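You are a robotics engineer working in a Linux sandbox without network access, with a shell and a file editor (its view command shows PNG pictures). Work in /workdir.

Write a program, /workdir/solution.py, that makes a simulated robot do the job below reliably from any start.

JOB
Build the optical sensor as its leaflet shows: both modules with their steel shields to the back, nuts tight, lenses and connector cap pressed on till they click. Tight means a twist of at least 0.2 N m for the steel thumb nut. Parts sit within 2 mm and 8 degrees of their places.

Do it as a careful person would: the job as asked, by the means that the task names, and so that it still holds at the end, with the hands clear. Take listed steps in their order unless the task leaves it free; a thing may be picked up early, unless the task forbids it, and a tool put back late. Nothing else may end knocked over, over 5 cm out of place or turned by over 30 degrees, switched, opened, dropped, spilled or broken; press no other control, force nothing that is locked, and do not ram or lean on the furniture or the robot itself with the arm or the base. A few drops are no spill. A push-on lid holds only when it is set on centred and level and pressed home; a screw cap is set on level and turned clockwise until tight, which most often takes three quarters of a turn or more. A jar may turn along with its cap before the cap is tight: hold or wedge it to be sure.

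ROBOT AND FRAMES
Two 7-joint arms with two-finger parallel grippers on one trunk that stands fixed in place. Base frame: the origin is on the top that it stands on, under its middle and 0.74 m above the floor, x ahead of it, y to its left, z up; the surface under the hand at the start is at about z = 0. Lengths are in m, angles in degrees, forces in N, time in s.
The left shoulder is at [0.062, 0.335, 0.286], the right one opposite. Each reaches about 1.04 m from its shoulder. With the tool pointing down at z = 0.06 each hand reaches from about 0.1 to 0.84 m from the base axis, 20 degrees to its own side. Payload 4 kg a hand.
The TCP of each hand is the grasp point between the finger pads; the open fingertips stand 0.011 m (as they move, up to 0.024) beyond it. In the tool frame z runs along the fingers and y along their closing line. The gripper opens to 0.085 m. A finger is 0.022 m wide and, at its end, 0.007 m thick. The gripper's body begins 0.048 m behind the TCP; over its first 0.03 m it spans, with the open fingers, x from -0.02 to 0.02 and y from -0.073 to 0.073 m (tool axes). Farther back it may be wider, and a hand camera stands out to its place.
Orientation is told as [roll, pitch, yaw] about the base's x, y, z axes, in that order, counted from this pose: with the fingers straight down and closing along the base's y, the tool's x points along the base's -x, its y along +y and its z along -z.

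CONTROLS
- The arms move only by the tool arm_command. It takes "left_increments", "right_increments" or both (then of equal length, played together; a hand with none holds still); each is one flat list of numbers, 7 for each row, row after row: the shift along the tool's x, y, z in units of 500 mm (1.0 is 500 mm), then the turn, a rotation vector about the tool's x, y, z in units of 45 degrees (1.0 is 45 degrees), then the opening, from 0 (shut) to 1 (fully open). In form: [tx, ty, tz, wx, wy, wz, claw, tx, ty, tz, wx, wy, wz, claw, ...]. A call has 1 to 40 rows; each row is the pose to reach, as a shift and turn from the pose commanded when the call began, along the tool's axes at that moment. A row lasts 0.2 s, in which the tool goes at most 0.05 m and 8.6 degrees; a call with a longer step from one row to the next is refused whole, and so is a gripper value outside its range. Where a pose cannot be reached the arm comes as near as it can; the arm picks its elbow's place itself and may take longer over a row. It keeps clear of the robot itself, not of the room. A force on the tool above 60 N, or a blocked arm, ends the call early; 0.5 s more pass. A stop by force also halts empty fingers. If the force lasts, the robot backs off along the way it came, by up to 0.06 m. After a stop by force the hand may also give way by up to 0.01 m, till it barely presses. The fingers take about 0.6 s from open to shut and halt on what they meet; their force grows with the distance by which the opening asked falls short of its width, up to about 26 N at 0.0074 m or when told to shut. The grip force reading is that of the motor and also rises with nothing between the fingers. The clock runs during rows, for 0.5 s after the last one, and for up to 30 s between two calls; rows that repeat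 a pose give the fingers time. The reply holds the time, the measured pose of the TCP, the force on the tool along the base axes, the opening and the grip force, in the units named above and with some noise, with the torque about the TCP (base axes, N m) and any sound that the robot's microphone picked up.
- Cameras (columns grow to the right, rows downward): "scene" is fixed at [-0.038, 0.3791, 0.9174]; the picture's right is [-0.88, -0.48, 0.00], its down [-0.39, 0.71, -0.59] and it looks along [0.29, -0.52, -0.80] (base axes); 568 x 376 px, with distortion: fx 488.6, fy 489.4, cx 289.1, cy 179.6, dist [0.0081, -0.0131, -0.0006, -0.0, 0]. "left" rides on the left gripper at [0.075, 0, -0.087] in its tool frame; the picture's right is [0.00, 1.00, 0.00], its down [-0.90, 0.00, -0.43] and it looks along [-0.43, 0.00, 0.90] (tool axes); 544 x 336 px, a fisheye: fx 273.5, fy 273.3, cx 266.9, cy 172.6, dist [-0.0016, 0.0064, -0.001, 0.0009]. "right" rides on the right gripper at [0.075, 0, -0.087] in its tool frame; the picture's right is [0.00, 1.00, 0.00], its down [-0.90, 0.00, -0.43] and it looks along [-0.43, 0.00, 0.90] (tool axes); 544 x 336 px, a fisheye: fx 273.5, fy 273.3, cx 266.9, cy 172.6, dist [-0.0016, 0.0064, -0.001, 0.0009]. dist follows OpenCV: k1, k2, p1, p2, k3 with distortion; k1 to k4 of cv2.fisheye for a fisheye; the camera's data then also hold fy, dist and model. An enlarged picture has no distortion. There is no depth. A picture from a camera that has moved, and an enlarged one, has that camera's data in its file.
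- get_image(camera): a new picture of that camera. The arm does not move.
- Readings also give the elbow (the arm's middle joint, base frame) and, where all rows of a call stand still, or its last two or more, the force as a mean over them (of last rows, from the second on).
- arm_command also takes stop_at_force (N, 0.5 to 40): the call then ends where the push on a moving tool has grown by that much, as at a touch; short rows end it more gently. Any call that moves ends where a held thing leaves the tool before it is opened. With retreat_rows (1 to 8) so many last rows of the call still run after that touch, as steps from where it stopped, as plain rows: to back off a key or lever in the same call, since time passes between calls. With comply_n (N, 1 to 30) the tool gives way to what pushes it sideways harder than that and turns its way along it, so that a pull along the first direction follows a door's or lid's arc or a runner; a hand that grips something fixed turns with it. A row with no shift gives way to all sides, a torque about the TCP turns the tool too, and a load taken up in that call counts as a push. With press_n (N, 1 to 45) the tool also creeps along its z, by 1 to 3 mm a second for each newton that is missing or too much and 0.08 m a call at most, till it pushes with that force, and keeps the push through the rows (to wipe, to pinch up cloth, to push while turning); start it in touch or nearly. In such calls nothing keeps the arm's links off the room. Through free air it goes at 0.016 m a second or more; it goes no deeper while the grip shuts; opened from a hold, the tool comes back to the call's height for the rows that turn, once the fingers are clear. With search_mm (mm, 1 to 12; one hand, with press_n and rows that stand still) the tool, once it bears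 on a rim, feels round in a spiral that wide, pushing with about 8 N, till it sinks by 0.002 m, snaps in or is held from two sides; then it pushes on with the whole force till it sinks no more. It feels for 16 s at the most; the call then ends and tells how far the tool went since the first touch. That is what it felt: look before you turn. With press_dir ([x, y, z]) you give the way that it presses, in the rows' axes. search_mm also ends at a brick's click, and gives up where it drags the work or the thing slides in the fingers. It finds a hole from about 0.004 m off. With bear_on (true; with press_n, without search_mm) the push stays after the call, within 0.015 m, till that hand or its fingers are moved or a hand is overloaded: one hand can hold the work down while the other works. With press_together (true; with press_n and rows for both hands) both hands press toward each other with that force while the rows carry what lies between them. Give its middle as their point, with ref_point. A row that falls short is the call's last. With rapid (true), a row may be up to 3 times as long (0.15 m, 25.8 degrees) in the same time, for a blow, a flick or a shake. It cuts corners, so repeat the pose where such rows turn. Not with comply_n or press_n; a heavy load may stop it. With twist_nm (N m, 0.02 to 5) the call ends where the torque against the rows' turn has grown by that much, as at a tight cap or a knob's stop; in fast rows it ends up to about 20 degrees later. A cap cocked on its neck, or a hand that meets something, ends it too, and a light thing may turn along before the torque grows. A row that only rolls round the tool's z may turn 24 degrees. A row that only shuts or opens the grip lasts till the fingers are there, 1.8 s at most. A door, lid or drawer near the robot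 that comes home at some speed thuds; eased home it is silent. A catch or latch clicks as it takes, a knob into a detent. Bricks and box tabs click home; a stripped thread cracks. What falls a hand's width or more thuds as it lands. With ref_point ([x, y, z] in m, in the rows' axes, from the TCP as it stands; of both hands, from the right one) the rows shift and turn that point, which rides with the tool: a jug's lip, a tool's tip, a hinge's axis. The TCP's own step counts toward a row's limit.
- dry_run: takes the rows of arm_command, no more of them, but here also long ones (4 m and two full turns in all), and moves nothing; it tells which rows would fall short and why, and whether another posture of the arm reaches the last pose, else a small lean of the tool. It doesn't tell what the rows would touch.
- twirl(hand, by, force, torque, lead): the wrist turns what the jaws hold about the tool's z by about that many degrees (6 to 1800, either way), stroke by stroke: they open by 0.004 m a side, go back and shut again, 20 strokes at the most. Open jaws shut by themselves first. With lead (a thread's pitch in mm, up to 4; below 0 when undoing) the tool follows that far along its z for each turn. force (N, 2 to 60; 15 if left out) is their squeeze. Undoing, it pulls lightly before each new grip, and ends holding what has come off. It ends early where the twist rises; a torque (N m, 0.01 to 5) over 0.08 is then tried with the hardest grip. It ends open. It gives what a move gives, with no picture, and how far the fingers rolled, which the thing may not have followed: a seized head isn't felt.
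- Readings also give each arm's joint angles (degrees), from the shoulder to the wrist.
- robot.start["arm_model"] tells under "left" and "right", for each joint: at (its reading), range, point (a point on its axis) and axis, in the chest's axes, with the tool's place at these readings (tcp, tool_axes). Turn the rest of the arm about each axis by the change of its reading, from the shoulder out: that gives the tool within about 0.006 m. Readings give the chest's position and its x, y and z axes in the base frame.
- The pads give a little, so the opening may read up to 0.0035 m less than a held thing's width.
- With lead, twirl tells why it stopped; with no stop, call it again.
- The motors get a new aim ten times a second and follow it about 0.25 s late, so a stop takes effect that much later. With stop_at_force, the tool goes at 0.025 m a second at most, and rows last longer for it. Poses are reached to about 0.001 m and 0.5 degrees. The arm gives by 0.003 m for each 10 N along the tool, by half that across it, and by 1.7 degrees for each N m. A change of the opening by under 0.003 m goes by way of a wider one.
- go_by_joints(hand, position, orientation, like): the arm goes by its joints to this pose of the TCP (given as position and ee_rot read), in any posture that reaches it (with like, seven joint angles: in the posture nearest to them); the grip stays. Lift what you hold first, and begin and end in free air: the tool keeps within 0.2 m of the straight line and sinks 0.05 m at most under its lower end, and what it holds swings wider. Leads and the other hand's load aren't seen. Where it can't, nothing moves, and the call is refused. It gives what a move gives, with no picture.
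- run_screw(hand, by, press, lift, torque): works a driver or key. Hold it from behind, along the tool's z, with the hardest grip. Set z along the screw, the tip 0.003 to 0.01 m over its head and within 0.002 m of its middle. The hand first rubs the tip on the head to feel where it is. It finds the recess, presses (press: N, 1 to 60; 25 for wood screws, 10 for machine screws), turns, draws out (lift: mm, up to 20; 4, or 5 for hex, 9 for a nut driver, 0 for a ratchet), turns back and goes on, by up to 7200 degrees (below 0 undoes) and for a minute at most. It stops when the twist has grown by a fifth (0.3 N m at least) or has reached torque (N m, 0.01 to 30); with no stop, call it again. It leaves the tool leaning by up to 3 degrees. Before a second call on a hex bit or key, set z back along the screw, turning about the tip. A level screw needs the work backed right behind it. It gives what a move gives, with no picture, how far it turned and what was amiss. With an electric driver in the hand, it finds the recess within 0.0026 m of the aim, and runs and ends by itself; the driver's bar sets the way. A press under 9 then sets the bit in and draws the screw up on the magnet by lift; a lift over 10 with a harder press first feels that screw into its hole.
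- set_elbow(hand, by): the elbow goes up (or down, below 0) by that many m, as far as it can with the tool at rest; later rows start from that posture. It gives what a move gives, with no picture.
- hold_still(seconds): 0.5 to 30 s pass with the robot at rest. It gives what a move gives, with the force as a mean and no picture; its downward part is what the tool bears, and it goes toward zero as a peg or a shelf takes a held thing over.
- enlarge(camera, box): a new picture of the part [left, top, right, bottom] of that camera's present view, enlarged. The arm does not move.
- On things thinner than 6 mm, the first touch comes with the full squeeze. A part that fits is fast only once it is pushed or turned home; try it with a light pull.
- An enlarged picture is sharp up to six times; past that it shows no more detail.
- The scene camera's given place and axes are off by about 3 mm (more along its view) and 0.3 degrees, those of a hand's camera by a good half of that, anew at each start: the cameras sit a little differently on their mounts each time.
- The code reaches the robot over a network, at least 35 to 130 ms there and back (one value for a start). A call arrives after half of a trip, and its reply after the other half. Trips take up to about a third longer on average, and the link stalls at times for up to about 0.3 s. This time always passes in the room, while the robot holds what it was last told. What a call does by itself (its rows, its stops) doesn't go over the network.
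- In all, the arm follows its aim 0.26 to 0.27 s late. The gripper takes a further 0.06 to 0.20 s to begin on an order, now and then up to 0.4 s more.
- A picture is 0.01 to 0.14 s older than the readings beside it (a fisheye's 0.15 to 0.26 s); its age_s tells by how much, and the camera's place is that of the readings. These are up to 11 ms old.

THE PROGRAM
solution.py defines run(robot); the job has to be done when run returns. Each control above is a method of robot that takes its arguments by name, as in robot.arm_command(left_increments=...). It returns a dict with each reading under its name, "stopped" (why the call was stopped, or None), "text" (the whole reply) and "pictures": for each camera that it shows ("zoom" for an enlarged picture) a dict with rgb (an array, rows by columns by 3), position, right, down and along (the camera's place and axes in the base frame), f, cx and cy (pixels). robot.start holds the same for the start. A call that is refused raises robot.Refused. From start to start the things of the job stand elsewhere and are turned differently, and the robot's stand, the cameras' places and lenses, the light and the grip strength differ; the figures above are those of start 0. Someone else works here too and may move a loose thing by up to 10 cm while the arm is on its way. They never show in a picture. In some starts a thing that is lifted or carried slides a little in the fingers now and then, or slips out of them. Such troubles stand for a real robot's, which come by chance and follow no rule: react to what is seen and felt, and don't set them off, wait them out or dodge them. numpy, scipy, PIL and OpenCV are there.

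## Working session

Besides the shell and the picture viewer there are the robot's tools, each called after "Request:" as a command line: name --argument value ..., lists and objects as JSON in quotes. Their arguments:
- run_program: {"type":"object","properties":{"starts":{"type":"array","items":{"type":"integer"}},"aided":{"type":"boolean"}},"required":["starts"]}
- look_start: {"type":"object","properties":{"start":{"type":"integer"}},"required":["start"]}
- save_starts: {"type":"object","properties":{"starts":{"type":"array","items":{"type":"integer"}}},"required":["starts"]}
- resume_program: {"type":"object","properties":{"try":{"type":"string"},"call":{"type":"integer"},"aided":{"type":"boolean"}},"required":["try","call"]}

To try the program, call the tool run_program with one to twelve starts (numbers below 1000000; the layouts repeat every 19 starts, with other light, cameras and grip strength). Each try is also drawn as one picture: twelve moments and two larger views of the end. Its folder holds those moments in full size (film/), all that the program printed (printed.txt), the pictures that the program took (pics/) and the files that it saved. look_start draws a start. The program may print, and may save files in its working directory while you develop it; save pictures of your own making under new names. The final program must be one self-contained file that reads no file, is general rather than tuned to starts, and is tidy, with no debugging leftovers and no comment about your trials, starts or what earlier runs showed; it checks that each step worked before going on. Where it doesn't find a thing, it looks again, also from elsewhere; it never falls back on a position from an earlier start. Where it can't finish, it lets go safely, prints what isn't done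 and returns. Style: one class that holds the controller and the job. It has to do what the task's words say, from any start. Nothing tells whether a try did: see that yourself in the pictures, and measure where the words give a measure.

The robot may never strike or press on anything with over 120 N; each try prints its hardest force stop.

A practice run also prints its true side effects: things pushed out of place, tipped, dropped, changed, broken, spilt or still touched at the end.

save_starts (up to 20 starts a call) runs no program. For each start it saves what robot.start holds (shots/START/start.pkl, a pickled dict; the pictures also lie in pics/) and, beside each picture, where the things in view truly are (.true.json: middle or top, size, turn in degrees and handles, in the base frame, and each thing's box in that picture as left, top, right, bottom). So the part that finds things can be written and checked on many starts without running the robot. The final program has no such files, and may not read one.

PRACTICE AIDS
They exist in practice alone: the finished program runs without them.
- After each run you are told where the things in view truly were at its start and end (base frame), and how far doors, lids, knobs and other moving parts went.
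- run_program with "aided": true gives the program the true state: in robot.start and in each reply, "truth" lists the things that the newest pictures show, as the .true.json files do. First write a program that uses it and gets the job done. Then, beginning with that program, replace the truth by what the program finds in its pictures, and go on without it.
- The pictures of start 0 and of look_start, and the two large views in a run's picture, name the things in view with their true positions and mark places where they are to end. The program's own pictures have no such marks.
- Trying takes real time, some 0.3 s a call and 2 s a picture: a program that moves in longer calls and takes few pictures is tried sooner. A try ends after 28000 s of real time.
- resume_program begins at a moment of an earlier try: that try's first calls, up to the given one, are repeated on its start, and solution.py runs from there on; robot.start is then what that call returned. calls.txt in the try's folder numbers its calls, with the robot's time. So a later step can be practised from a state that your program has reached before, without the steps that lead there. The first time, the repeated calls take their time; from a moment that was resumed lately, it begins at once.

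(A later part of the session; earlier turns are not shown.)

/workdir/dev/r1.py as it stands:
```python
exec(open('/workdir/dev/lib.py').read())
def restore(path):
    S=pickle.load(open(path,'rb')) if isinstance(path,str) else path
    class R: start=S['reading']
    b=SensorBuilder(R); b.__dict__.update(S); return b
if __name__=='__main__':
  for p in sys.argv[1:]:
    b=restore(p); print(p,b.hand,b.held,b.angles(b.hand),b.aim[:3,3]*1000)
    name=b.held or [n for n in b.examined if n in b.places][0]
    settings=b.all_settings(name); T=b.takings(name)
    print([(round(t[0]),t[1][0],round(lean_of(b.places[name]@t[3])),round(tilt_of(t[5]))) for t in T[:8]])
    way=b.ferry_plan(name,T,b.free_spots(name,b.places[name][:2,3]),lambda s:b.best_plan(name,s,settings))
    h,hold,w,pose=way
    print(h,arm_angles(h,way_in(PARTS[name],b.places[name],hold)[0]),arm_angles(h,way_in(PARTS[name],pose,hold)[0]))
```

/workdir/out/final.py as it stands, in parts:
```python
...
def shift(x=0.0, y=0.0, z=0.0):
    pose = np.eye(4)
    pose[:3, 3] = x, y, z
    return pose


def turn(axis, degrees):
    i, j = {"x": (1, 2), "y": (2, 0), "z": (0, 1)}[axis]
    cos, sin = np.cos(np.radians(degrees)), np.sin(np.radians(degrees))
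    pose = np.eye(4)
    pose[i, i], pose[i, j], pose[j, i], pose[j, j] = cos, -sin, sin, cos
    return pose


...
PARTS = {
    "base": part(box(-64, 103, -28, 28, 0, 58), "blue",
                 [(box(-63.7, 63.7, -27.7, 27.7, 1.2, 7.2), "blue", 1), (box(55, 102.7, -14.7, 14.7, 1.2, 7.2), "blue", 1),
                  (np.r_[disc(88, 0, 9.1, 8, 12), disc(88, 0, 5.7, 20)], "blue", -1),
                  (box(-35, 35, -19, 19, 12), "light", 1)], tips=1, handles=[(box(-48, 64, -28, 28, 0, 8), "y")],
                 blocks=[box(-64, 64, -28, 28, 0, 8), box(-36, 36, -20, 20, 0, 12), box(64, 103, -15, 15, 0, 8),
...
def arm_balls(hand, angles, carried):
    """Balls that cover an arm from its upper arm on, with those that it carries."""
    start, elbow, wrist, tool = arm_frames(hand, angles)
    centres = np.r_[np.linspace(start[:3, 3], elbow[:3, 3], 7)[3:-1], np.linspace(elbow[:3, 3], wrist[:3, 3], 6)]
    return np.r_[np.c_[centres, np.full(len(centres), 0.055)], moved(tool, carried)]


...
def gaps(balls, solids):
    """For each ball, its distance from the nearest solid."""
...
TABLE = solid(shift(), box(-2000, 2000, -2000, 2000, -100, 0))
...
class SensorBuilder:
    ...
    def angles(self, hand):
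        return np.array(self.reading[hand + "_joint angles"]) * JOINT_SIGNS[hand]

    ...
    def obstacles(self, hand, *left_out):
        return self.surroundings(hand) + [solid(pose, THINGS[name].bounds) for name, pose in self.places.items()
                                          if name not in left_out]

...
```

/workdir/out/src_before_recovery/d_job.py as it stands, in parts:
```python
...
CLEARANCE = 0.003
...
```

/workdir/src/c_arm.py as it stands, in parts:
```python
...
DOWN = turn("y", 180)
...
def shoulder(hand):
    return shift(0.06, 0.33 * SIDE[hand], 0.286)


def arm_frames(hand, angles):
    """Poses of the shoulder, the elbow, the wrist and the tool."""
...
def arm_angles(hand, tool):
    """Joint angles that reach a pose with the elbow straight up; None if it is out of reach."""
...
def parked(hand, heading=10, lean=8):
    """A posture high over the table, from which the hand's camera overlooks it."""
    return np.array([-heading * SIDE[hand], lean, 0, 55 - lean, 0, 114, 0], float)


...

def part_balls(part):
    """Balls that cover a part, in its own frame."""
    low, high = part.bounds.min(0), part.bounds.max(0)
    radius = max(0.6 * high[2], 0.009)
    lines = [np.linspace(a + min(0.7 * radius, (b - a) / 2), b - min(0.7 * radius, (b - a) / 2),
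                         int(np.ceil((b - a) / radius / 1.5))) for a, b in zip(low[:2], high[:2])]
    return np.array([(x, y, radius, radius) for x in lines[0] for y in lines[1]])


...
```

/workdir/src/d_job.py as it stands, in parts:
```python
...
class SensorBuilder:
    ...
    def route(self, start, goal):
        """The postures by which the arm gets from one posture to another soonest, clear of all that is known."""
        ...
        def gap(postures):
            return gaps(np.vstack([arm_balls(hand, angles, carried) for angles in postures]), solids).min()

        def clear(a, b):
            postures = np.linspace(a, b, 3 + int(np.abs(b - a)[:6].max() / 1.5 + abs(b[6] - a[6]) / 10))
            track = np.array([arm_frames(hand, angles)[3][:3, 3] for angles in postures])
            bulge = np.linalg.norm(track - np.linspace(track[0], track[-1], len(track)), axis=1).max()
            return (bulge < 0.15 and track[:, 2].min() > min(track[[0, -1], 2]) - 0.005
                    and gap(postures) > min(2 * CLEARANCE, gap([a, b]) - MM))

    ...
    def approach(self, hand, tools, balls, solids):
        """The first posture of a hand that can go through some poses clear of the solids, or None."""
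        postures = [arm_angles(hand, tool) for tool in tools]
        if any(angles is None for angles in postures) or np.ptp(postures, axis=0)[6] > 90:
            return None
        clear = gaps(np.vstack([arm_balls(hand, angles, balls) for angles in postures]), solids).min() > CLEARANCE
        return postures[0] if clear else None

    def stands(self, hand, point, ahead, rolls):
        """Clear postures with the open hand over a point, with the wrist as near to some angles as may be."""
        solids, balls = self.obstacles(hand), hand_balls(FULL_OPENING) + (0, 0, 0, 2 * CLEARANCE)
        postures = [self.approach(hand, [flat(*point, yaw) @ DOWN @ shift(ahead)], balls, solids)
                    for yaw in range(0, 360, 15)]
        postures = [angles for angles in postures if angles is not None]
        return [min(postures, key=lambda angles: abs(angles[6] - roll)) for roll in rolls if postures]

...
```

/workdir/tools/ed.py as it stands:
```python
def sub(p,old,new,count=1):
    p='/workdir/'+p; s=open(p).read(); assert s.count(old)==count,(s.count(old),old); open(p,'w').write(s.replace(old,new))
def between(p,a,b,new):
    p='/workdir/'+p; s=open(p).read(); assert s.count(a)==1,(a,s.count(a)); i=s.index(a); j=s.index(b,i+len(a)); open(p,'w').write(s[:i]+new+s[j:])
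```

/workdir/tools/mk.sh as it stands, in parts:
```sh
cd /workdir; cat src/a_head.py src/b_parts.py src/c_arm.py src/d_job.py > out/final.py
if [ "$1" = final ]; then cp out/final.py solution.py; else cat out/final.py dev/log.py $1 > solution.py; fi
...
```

```bash
cd /workdir && ls runs/030_start55/ | head -40; grep -v "^ *$" runs/030_start55/printed.txt | cut -c1-220 | tail -70; cat dev/log.py
```

```text
calls.txt
cases.pkl
film
film.png
log.txt
pics
printed.txt
solution.py
state108.pkl
state122.pkl
state129.pkl
state136.pkl
state166.pkl
state173.pkl
state180.pkl
state210.pkl
views.pkl
Setback: the board has left the fingers
Setback: the arm has no clear way
Setback: the arm has no clear way
Setback: the arm has no clear way
Setback: the arm has no clear way
Setback: the arm has no clear way
Setback: the arm has no clear way
Setback: the arm has no clear way
Setback: the arm has no clear way
Not built in: board, red module, yellow module, baffle, hood, first nut, second nut, red lens, yellow lens, cap


import pickle, os, time, traceback
np.set_printoptions(precision=1, suppress=True, linewidth=200)
TN={'base':'sensor base','gasket':'orange gasket','board':'circuit board','red module':'red emitter module','yellow module':'yellow receiver module','baffle':'light baffle','hood':'sensor hood','first nut':'steel thumb nut','second nut':'steel thumb nut','red lens':'red lens barrel','yellow lens':'yellow lens barrel','cap':'connector cap'}
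FITS=[]; LOC=[]
_fit=fit; _locate=locate
def fit(views, marks, guess, *a, **k):
    pose,score=_fit(views,marks,guess,*a,**k)
    if len(views)==1: FITS.append((views[0].get('n'),marks,pose,score,guess)); del FITS[:-400]
    return pose,score
def locate(views,part,starts,solids):
    r=_locate(views,part,starts,solids); LOC.append(([v['n'] for v in views],*r)); return r
def d6(a,b):
    s=between(a,b); return np.r_[s[:3]*1000,np.degrees(s[3:])]
class Logged(SensorBuilder):
    def __init__(s,robot):
        s.f=open('log.txt','w'); s.views=[]; s.truth=[]; s.nc=0; s.depth=0; s.cases=[]; super().__init__(robot)
    def say(s,*a): print(f"{s.reading['t']:5.0f} #{s.nc}",*a,file=s.f,flush=True)
    def state(s): return {k:pickle.loads(pickle.dumps(getattr(s,k))) for k in ('hand','aim','opening','mounts','room','places','lost','examined','built','held','grip','heard')}|{'reading':{k:v for k,v in s.reading.items() if k not in('pictures','truth')}}
    def call(s,control,**k):
        s.nc+=1
        try: r=super().call(control,**k)
        except Exception as e: s.say('REFUSED',control,e); raise
        if control=='enlarge': s.pic=r['pictures']['zoom']; s.truth=r.get('truth') or []
        h=s.hand
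        if control in('arm_command','twirl','go_by_joints'):
            ex={a:b for a,b in k.items() if a in('stop_at_force','torque','twist_nm','by')}
            s.say('   .',control[:3],h[0],ex or '',np.array(r[h+'_position'])*1000,'F',r[h+'_contact_force'],'w%.1f'%(r[h+'_gripper_width']*1000),'g%.0f'%r[h+'_finger_force'],r.get('heard') or '',(r['stopped'] or '')[:110],*( [r.get('fingers rolled')] if control=='twirl' else []))
        return r
    def look(s,*a,**k):
        v=super().look(*a,**k); v['n']=len(s.views)
        s.views.append(dict(jpg=cv2.imencode('.jpg',s.pic['rgb'],[1,95])[1],t=s.reading['t'],truth=s.truth,tool=s.tool(),grip=s.grip,held=s.held,fits=[],tag='',**{q:v[q] for q in('pose','f','centre','balls','least','slack')})); return v
    def tr(s,name,pose):
        out=[]
        for t in s.truth:
            if t['name']==TN[name]:
                P=flat(*t['centre'][:2],t['foot_top_z'][0],t['yaw'])@shift(-0.0195*(name=='base')); P=turned_like(PARTS[name],P,pose); out.append((apart(PARTS[name],P,pose),f"T{d6(P,pose)[[0,1,2,5]]} tilt {t.get('tilt')}"))
        return min(out)[1] if out else ''
    def keep(s,tag,n=1,best=False):
        v=s.views[-1]; F=[f for f in FITS if f[0]==len(s.views)-1]; F=[max(F,key=lambda f:f[3])] if best and F else F[-n:]
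        v['tag']=tag; v['fits']=[f[1:] for f in F]; return F
    def spot(s,name,*a,**k):
        try: return super().spot(name,*a,**k)
        finally:
            for F in s.keep('spot '+name,best=True): s.say(f'spot {name} v{F[0]} s={F[3]:.2f} moved',d6(F[4],F[2])[[0,1,5]],s.tr(name,F[2]))
    def measure_grip(s,*a,**k):
        r=super().measure_grip(*a,**k); F=s.keep('grip '+s.held,best=True)[0]; T=np.linalg.inv(s.tool())
        D=T@F[2]@np.linalg.inv(T@F[4]); s.say(f'grip {s.held} v{F[0]} s={F[3]:.2f}',(T@F[2]-T@F[4])[:3,3]*1000,d6(np.eye(4),D)[3:],s.tr(s.held,F[2])); return r
    def measure_seat(s,name):
        r=super().measure_seat(name); F=s.keep('seat '+name)[0]; s.say(f'seat {name} v{F[0]} s={F[3]:.2f} moved',d6(s.seat(name),r)[[0,1,5]],s.tr('base',F[2])); return r
    def inspect(s,name,*a):
        try: return super().inspect(name,*a)
        finally:
            A,B=s.keep('inspect '+name,2); s.say(f'inspect {name} v{A[0]} s={A[3]:.2f}/{B[3]:.2f} base',d6(A[4],A[2])[[0,1,5]],'own',d6(B[4],B[2])[[0,1,5]],s.tr('base',A[2]),s.tr(name,B[4]))
    def calibrate(s):
        had=s.hand in s.mounts; super().calibrate()
        if not had and s.hand in s.mounts: s.say('calib',s.hand,np.round(d6(np.eye(4),s.mounts[s.hand]),2).tolist(),s.tr('base',s.places['base']))
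    def survey(s,w):
        n=len(s.views); s.say('survey',w if len(w)<5 else 'all')
        try: return super().survey(w)
        finally: s.say('surveyed',f'v{n}..{len(s.views)-1}')
    def examine(s,name,point):
        n=len(LOC); before=s.state(); r=super().examine(name,point)
        if len(LOC)==n: s.say('EXAM',name,'no stands',point*1000); return r
        ids,P,score=LOC[-1]; part=PARTS[name]; c=apply(P,part.bounds.mean(0))
        T=[t for i in ids for t in s.views[i]['truth'] if t['name']==TN[name]]; t=min(T,key=lambda t:np.linalg.norm(t['centre']-c),default=None)
        for i in ids: s.views[i].update(tag='exam '+name,fits=[(part.all_round,P,score,P)])
        note=''
        if t:
            e=(c-t['centre'])*1000; dt=abs(tilt_of(P)-t['tilt']); dt=min(dt,abs(180-tilt_of(P)-t['tilt'])) if part.reversible else dt
            bad=(np.linalg.norm(e)>3.5 or dt>8) if r else np.linalg.norm(np.array(t['centre'][:2])-point)<0.05
            note=f"true tilt {t['tilt']} err {e}"+' BAD'*int(bad)
        s.cases.append(dict(name=name,views=ids,point=point,state=before|{'places':dict(before['places'],base=s.places['base'])},pose=P,score=score,t=t,cal=s.hand in s.mounts,after=s.state()))
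        s.say('EXAM',name,f'v{ids[0]} s={score:.2f} tilt {tilt_of(P):.0f} low {lowest(part,P)*1000:.0f} rel',apply(np.linalg.inv(s.seat(name)),P[:3,3])*1000,note,'' if s.hand in s.mounts else 'uncal'); return r
    def reach_for(s,name,hand,hold,opening):
        s.say('PICK',name,hand,'lean %.0f'%lean_of(s.places[name]@hold),'open %.0f'%(opening*1000),'from',s.places[name][:3,3]*1000); return super().reach_for(name,hand,hold,opening)
    def put_down(s,pose): s.say('PUT',s.held,pose[:3,3]*1000,'tilt %.0f lean %.0f'%(tilt_of(pose),lean_of(pose@np.linalg.inv(s.grip)))); return super().put_down(pose)
    def reseat(s,name): s.say('RESEAT',name); return super().reseat(name)
    def push_home(s,name):
        r=super().push_home(name); s.say(f'lowered {name}: home {r} height [{s.height(s.tool())*1000:.1f}]'); return r
    def mount(s,name): super().mount(name); s.say('BUILT',name)
    def attempt(s,step,*a):
        def f(*a):
            try: step(*a)
            except Exception as e:
                s.say('SETBACK',repr(e)); pickle.dump(s.state(),open(f'state{s.nc}.pkl','wb'))
                if not isinstance(e,RuntimeError): s.say('TRACE',traceback.format_exc())
                raise
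        return super().attempt(f,*a)
BUILDER=Logged
def run(robot):
    b=BUILDER(robot); t0=time.process_time()
    try: b.build()
    finally: pickle.dump(b.views,open('views.pkl','wb')); pickle.dump(b.cases,open('cases.pkl','wb')); b.say('cpu',time.process_time()-t0)
```

```bash
cd /workdir && tail -45 runs/030_start55/log.txt | cut -c1-200; cat > /tmp/t1.py <<'E'
exec(open('/workdir/dev/r1.py').read().split("if __name__")[0])
for n in (108,122,129,210):
    b=restore(f'/workdir/runs/030_start55/state{n}.pkl')
    a=b.angles(b.hand); print(n,b.hand,a,b.aim[:3,3]*1000,b.opening,b.held)
    carried=b.carried(); solids=b.obstacles(b.hand,b.held)+[TABLE]
    balls=arm_balls(b.hand,a,carried)
    for i,s in enumerate(solids):
        g=gaps(balls,[s]); 
        if g.min()<0.03: print('  solid',i,'ball',g.argmin(),balls[g.argmin()]*1000,g.min()*1000)
E
python3 /tmp/t1.py
```

```text
  225 #117    . go_ l  [-17.5 153.  146.2] F [-0.6, 0.5, 0.6] w85.2 g0  
  230 #120    . go_ l  [-17.9 137.9 145.4] F [0.1, -0.5, -0.3] w85.2 g0  
  231 #122 SETBACK RuntimeError('the arm has no clear way')
  231 #122 survey ['base']
  231 #122 surveyed v37..36
  236 #123    . arm l  [-17.8 137.9 145.5] F [0.5, -0.1, -0.4] w85.2 g0  
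  240 #124    . go_ l  [-17.8 152.1 146.1] F [-0.1, 0.2, -0.1] w85.2 g0  
  245 #127    . go_ l  [-17.6 137.9 145.6] F [-0.5, -0.4, 0.0] w85.2 g0  
  246 #129 SETBACK RuntimeError('the arm has no clear way')
  248 #130    . arm l  [-17.6 137.9 145.6] F [-0.2, -0.5, -0.1] w85.2 g0  
  252 #131    . go_ l  [-18.  153.  145.4] F [0.3, 0.4, 0.6] w85.2 g0  
  257 #134    . go_ l  [-18.  138.3 146.1] F [-0.5, 0.4, 0.2] w85.2 g0  
  258 #136 SETBACK RuntimeError('the arm has no clear way')
  258 #136 survey ['base']
  267 #137    . go_ l  [355.4 277.7 125.2] F [-0.1, 0.4, 0.2] w85.2 g0  
  272 #138    . go_ l  [428.9 264.6 579.4] F [0.1, 0.1, -0.2] w85.2 g0  
  273 #139    . arm l  [429.  264.6 579.1] F [0.3, 0.1, 0.6] w0.2 g23  
  274 #158 surveyed v41..58
  295 #159    . arm l  [429.  264.6 579.1] F [0.2, 0.3, -0.2] w84.9 g0  
  299 #160    . go_ l  [197.3  63.3 339.7] F [-0.3, -0.4, -0.2] w84.9 g0  
  302 #161    . go_ l  [-18.2 153.  146.2] F [0.0, -0.2, 0.5] w84.9 g0  
  307 #164    . go_ l  [-17.9 138.  145.6] F [0.1, -1.4, -0.6] w84.9 g0  
  308 #166 SETBACK RuntimeError('the arm has no clear way')
  310 #167    . arm l  [-17.8 138.  145.6] F [-1.3, -0.6, -0.9] w84.9 g0  
  314 #168    . go_ l  [-17.5 153.  145.6] F [0.6, 0.3, 0.2] w84.9 g0  
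  319 #171    . go_ l  [-18.1 137.8 145.9] F [-0.1, 0.1, 0.3] w84.9 g0  
  320 #173 SETBACK RuntimeError('the arm has no clear way')
  322 #174    . arm l  [-18.1 137.7 146. ] F [-0.1, -0.3, 0.7] w84.9 g0  
  326 #175    . go_ l  [-17.9 152.3 146.2] F [1.0, 0.1, -0.5] w84.9 g0  
  331 #178    . go_ l  [-17.5 137.7 145.5] F [0.3, 0.6, -0.4] w84.9 g0  
  332 #180 SETBACK RuntimeError('the arm has no clear way')
  332 #180 survey ['base']
  345 #181    . go_ l  [355.3 278.2 124.8] F [0.3, -0.6, -0.4] w84.9 g0  
  349 #182    . go_ l  [429.2 265.  579.4] F [0.5, -0.6, 0.3] w84.9 g0  
  351 #183    . arm l  [429.1 265.  579.4] F [-0.6, -0.2, -0.2] w0.0 g22  
  352 #202 surveyed v65..82
  378 #203    . arm l  [429.1 265.  579.3] F [-0.7, -0.1, 0.3] w85.4 g0  
  384 #204    . go_ l  [195.1  62.4 199.7] F [-0.1, 0.4, -0.2] w85.4 g0  
  387 #205    . go_ l  [-18.2 153.1 145.8] F [1.2, -0.4, 0.3] w85.4 g0  
  392 #208    . go_ l  [-17.6 137.7 146.2] F [-0.3, -0.4, -0.8] w85.4 g0  
  393 #210 SETBACK RuntimeError('the arm has no clear way')
  407 #211    . go_ l  [355.3 278.6 124.8] F [-0.2, -0.2, -0.4] w85.4 g0  
  411 #212    . go_ l  [429.  264.9 579.2] F [0.0, -0.3, 0.0] w85.4 g0  
  413 #213    . arm l  [429.2 265.  579. ] F [-0.1, 0.7, -0.2] w0.0 g24  
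  413 #213 cpu 165.92188777599998
108 right [ 92.1  32.2   1.8 112.4  14.3  22.6 -37.9] [ -4.37 145.47  86.8 ] 0 None
  solid 3 ball 6 [ 42.31   2.98 488.41  55.  ] 27.34123562677548
122 left [-97.8   3.  -14.7 140.1   1.6  37.   36.5] [-17.83 137.84 146.  ] 0.085 None
  solid 3 ball 28 [-57.62  83.   310.68  25.  ] 8.191639714273759
129 left [-107.7    2.6   -4.3  140.4    0.6   37.    37.5] [-17.83 137.84 146.  ] 0.085 None
  solid 3 ball 28 [-56.51  84.88 310.84  25.  ] 10.370306744954226
210 left [-105.8    2.6   -5.8  140.3    0.1   37.2   38.6] [-17.83 137.84 146.  ] 0.085 None
  solid 3 ball 28 [-56.16  84.65 311.2   25.  ] 10.32644258740064
```

```bash
cd /workdir && python3 - <<'E'
import sys; sys.path.insert(0,'tools')
from ed import *
between('src/d_job.py','''        if clear(start, goal):
            return [goal]
''','''    def approach(self''','''        if clear(start, goal):
            return [goal]
        checked = set()
        stops = [start, goal]
        for more in (self.usual_stops(start, goal), self.side_steps(start, goal)):
            stops += [angles for angles in more if angles is not None and gap([angles]) > 3 * CLEARANCE]
            way = shortest_way(np.array(stops), clear)
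            if way is not None:
                return way
        raise RuntimeError("the arm has no clear way")

''')
E
git -C /workdir status 2>/dev/null | head -3; sed -n '/def route/,/def approach/p' src/d_job.py
```

```text
    def route(self, start, goal):
        """The postures by which the arm gets from one posture to another soonest, clear of all that is known."""
        hand, carried, solids = self.hand, self.carried(), self.obstacles(self.hand, self.held) + [TABLE]

        def gap(postures):
            return gaps(np.vstack([arm_balls(hand, angles, carried) for angles in postures]), solids).min()

        def clear(a, b):
            postures = np.linspace(a, b, 3 + int(np.abs(b - a)[:6].max() / 1.5 + abs(b[6] - a[6]) / 10))
            track = np.array([arm_frames(hand, angles)[3][:3, 3] for angles in postures])
            bulge = np.linalg.norm(track - np.linspace(track[0], track[-1], len(track)), axis=1).max()
            return (bulge < 0.15 and track[:, 2].min() > min(track[[0, -1], 2]) - 0.005
                    and gap(postures) > min(2 * CLEARANCE, gap([a, b]) - MM))

        if clear(start, goal):
            return [goal]
        checked = set()
        stops = [start, goal]
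        for more in (self.usual_stops(start, goal), self.side_steps(start, goal)):
            stops += [angles for angles in more if angles is not None and gap([angles]) > 3 * CLEARANCE]
            way = shortest_way(np.array(stops), clear)
            if way is not None:
                return way
        raise RuntimeError("the arm has no clear way")

    def approach(self, hand, tools, balls, solids):
```

```bash
cd /workdir && python3 - <<'E'
import sys; sys.path.insert(0,'tools')
from ed import *
between('src/d_job.py','''        checked = set()
        stops = [start, goal]
''','''        raise RuntimeError("the arm has no clear way")''','''        stops = [start, goal]
        for more in (usual_stops, side_steps):
            stops += [angles for angles in more(hand, start, goal) if angles is not None and gap([angles]) > 3 * CLEARANCE]
            way = shortest_way(np.array(stops), clear)
            if way is not None:
                return way
''')
sub('src/c_arm.py','''def part_balls(part):''','''def usual_stops(hand, start, goal):
    """Postures that may serve on the way between two others: over either of them, and at headings between."""
    stops = [arm_angles(hand, shift(z=rise) @ arm_frames(hand, end)[3])
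             for end in (start, goal) for rise in (0.03, 0.1, 0.2)]
    for heading, reach, height in itertools.product(np.linspace(start[0], goal[0], 5), (0.3, 0.41, 0.52, 0.62),
                                                    (0.125, 0.2, 0.34)):
        angles = arm_angles(hand, shoulder(hand) @ turn("z", heading) @ shift(reach, 0, height - 0.286)
                            @ turn("z", 180) @ DOWN)
        if angles is not None:
            stops += [np.r_[angles[:6], roll] for roll in np.linspace(start[6], goal[6], 3)]
    return stops


def side_steps(hand, start, goal):
    """Postures all round two others, by which the arm can leave or enter a cramped corner."""
    steps = itertools.product((start, goal), (-0.04, 0, 0.06, 0.15), (-0.05, 0, 0.05), (0, 0.06))
    stops = [arm_angles(hand, shift(*step) @ arm_frames(hand, end)[3]) for end, *step in steps]
    return [np.r_[angles[:6], roll] for angles in stops if angles is not None for roll in (angles[6], start[6], goal[6])]


def shortest_way(stops, clear):
    """The quickest way from the first of some postures to the second, by steps that are clear; None if there is none."""
    steps = np.abs(stops[:, None] - stops)
    cost = 25 + steps.max(2) + 0.3 * steps[..., :6].sum(2)
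    checked = set()
    for _ in range(1500):
        before = dijkstra(cost, indices=0, return_predecessors=True)[1]
        way = [1]
        while before[way[0]] >= 0:
            way.insert(0, before[way[0]])
        if len(way) == 1:
            break
        for a, b in zip(way, way[1:]):
            if (a, b) not in checked and not clear(stops[a], stops[b]):
                cost[a, b] = cost[b, a] = 0
                break
            checked.add((a, b))
        else:
            return stops[way[1:]]
    return None


def part_balls(part):''')
E
sh tools/mk.sh; cat dev/lib.py | head -20
cat > /tmp/t2.py <<'E'
exec(open('/workdir/dev/r1.py').read().split("if __name__")[0])
import time
for n in (122,129,210):
    b=restore(f'/workdir/runs/030_start55/state{n}.pkl')
    a=b.angles(b.hand); print(n,b.hand,a)
    point=b.places['board'][:2,3]; size=np.abs(PARTS['board'].bounds).max()
    goals=b.stands('left',(*point,0.11+size),0.015,(-135,-45,45,135))+[parked('left')]
    for g in goals:
        t=time.time()
        try: r=b.route(a,g); print(g,len(r),time.time()-t,[np.round(arm_frames('left',q)[3][:3,3]*1000) for q in r])
        except RuntimeError as e: print(g,e,time.time()-t)
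E
python3 /tmp/t2.py
```

```text
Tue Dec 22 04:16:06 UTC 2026
import pickle,sys,time,json,glob,os
sys.path.insert(0,'/workdir/tools'); from mont import mont; from lay import things
for f in ('a_head','b_parts','c_arm','d_job'): exec(open(f'/workdir/src/{f}.py').read())
np.set_printoptions(precision=2,suppress=True,linewidth=200)
TN={'base':'sensor base','gasket':'orange gasket','board':'circuit board','red module':'red emitter module','yellow module':'yellow receiver module','baffle':'light baffle','hood':'sensor hood','first nut':'steel thumb nut','second nut':'steel thumb nut','red lens':'red lens barrel','yellow lens':'yellow lens barrel','cap':'connector cap','leaflet':'sensor leaflet'}
def tposes(T,name):
    out=[]
    for t in T:
        if t['name']==TN[name]:
            P=flat(*t['centre'][:2],t['foot_top_z'][0],t['yaw'])
            out.append(P@shift(-0.0195) if name=='base' else P@shift(0,-0.1) if name=='leaflet' else P)
    return out
def mkview(p,balls=np.zeros((0,4)),least=0.7):
    u,_,vt=np.linalg.svd(np.c_[p['right'],p['down'],p['along']]); T=shift(*p['position']); T[:3,:3]=u@vt
    return dict(pose=T,f=p['f'],centre=np.array([p['cx'],p['cy']]),maps=colour_maps(p['rgb']),rgb=p['rgb'],balls=balls,least=least,slack=0.0015)
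def draw(v,marks,pose,im=None,k=1.0,col=(0,255,255)):
    if im is None: im=cv2.resize(v['rgb'],None,fx=k,fy=k,interpolation=cv2.INTER_CUBIC)
    for c,_,_,*cov in marks:
        X=outline(v,apply(pose,c),120)[0]
        for u,s in zip(np.round((project(v,X)[0]+.5)*k-.5).astype(int),in_sight(v,X)&~covered(apply(np.linalg.inv(pose),v['pose'][:3,3]),apply(np.linalg.inv(pose),X),cov)):
122 left [-97.8   3.  -14.7 140.1   1.6  37.   36.5]
[-105.11    0.34    0.    142.75   -0.     36.91 -105.11] 2 1.0009021759033203 [array([ 10., 145., 146.]), array([ 10., 145., 146.])]
[-106.18    2.26    0.    140.73   -0.     37.01  -46.18] 2 0.8382012844085693 [array([ 63., 132., 146.]), array([  3., 132., 146.])]
[-112.05    2.46    0.    140.51    0.     37.03   37.95] 1 0.013850688934326172 [array([-18., 138., 146.])]
[-113.72    0.64    0.    142.44    0.     36.92   96.28] 1 0.018357276916503906 [array([-18., 153., 146.])]
[-10.   8.   0.  47.   0. 114.   0.] 2 2.939814329147339 [array([ 43., 134., 206.]), array([429., 265., 579.])]
129 left [-107.7    2.6   -4.3  140.4    0.6   37.    37.5]
[-105.11    0.34    0.    142.75   -0.     36.91 -105.11] 1 0.01918196678161621 [array([ 10., 145., 146.])]
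[-106.18    2.26    0.    140.73   -0.     37.01  -46.18] 2 0.6252551078796387 [array([  3., 132., 146.]), array([  3., 132., 146.])]
[-112.05    2.46    0.    140.51    0.     37.03   37.95] 1 0.007060050964355469 [array([-18., 138., 146.])]
[-113.72    0.64    0.    142.44    0.     36.92   96.28] 1 0.007264852523803711 [array([-18., 153., 146.])]
[-10.   8.   0.  47.   0. 114.   0.] 2 4.088611841201782 [array([355., 278., 125.]), array([429., 265., 579.])]
210 left [-105.8    2.6   -5.8  140.3    0.1   37.2   38.6]
[-105.11    0.34    0.    142.75   -0.     36.91 -105.11] 1 0.018713712692260742 [array([ 10., 145., 146.])]
[-106.18    2.26    0.    140.73   -0.     37.01  -46.18] 2 0.8402469158172607 [array([  3., 132., 146.]), array([  3., 132., 146.])]
[-112.05    2.46    0.    140.51    0.     37.03   37.95] 1 0.005480527877807617 [array([-18., 138., 146.])]
[-113.72    0.64    0.    142.44    0.     36.92   96.28] 1 0.007787466049194336 [array([-18., 153., 146.])]
[-10.   8.   0.  47.   0. 114.   0.] 2 3.885021686553955 [array([355., 278., 125.]), array([429., 265., 579.])]
```

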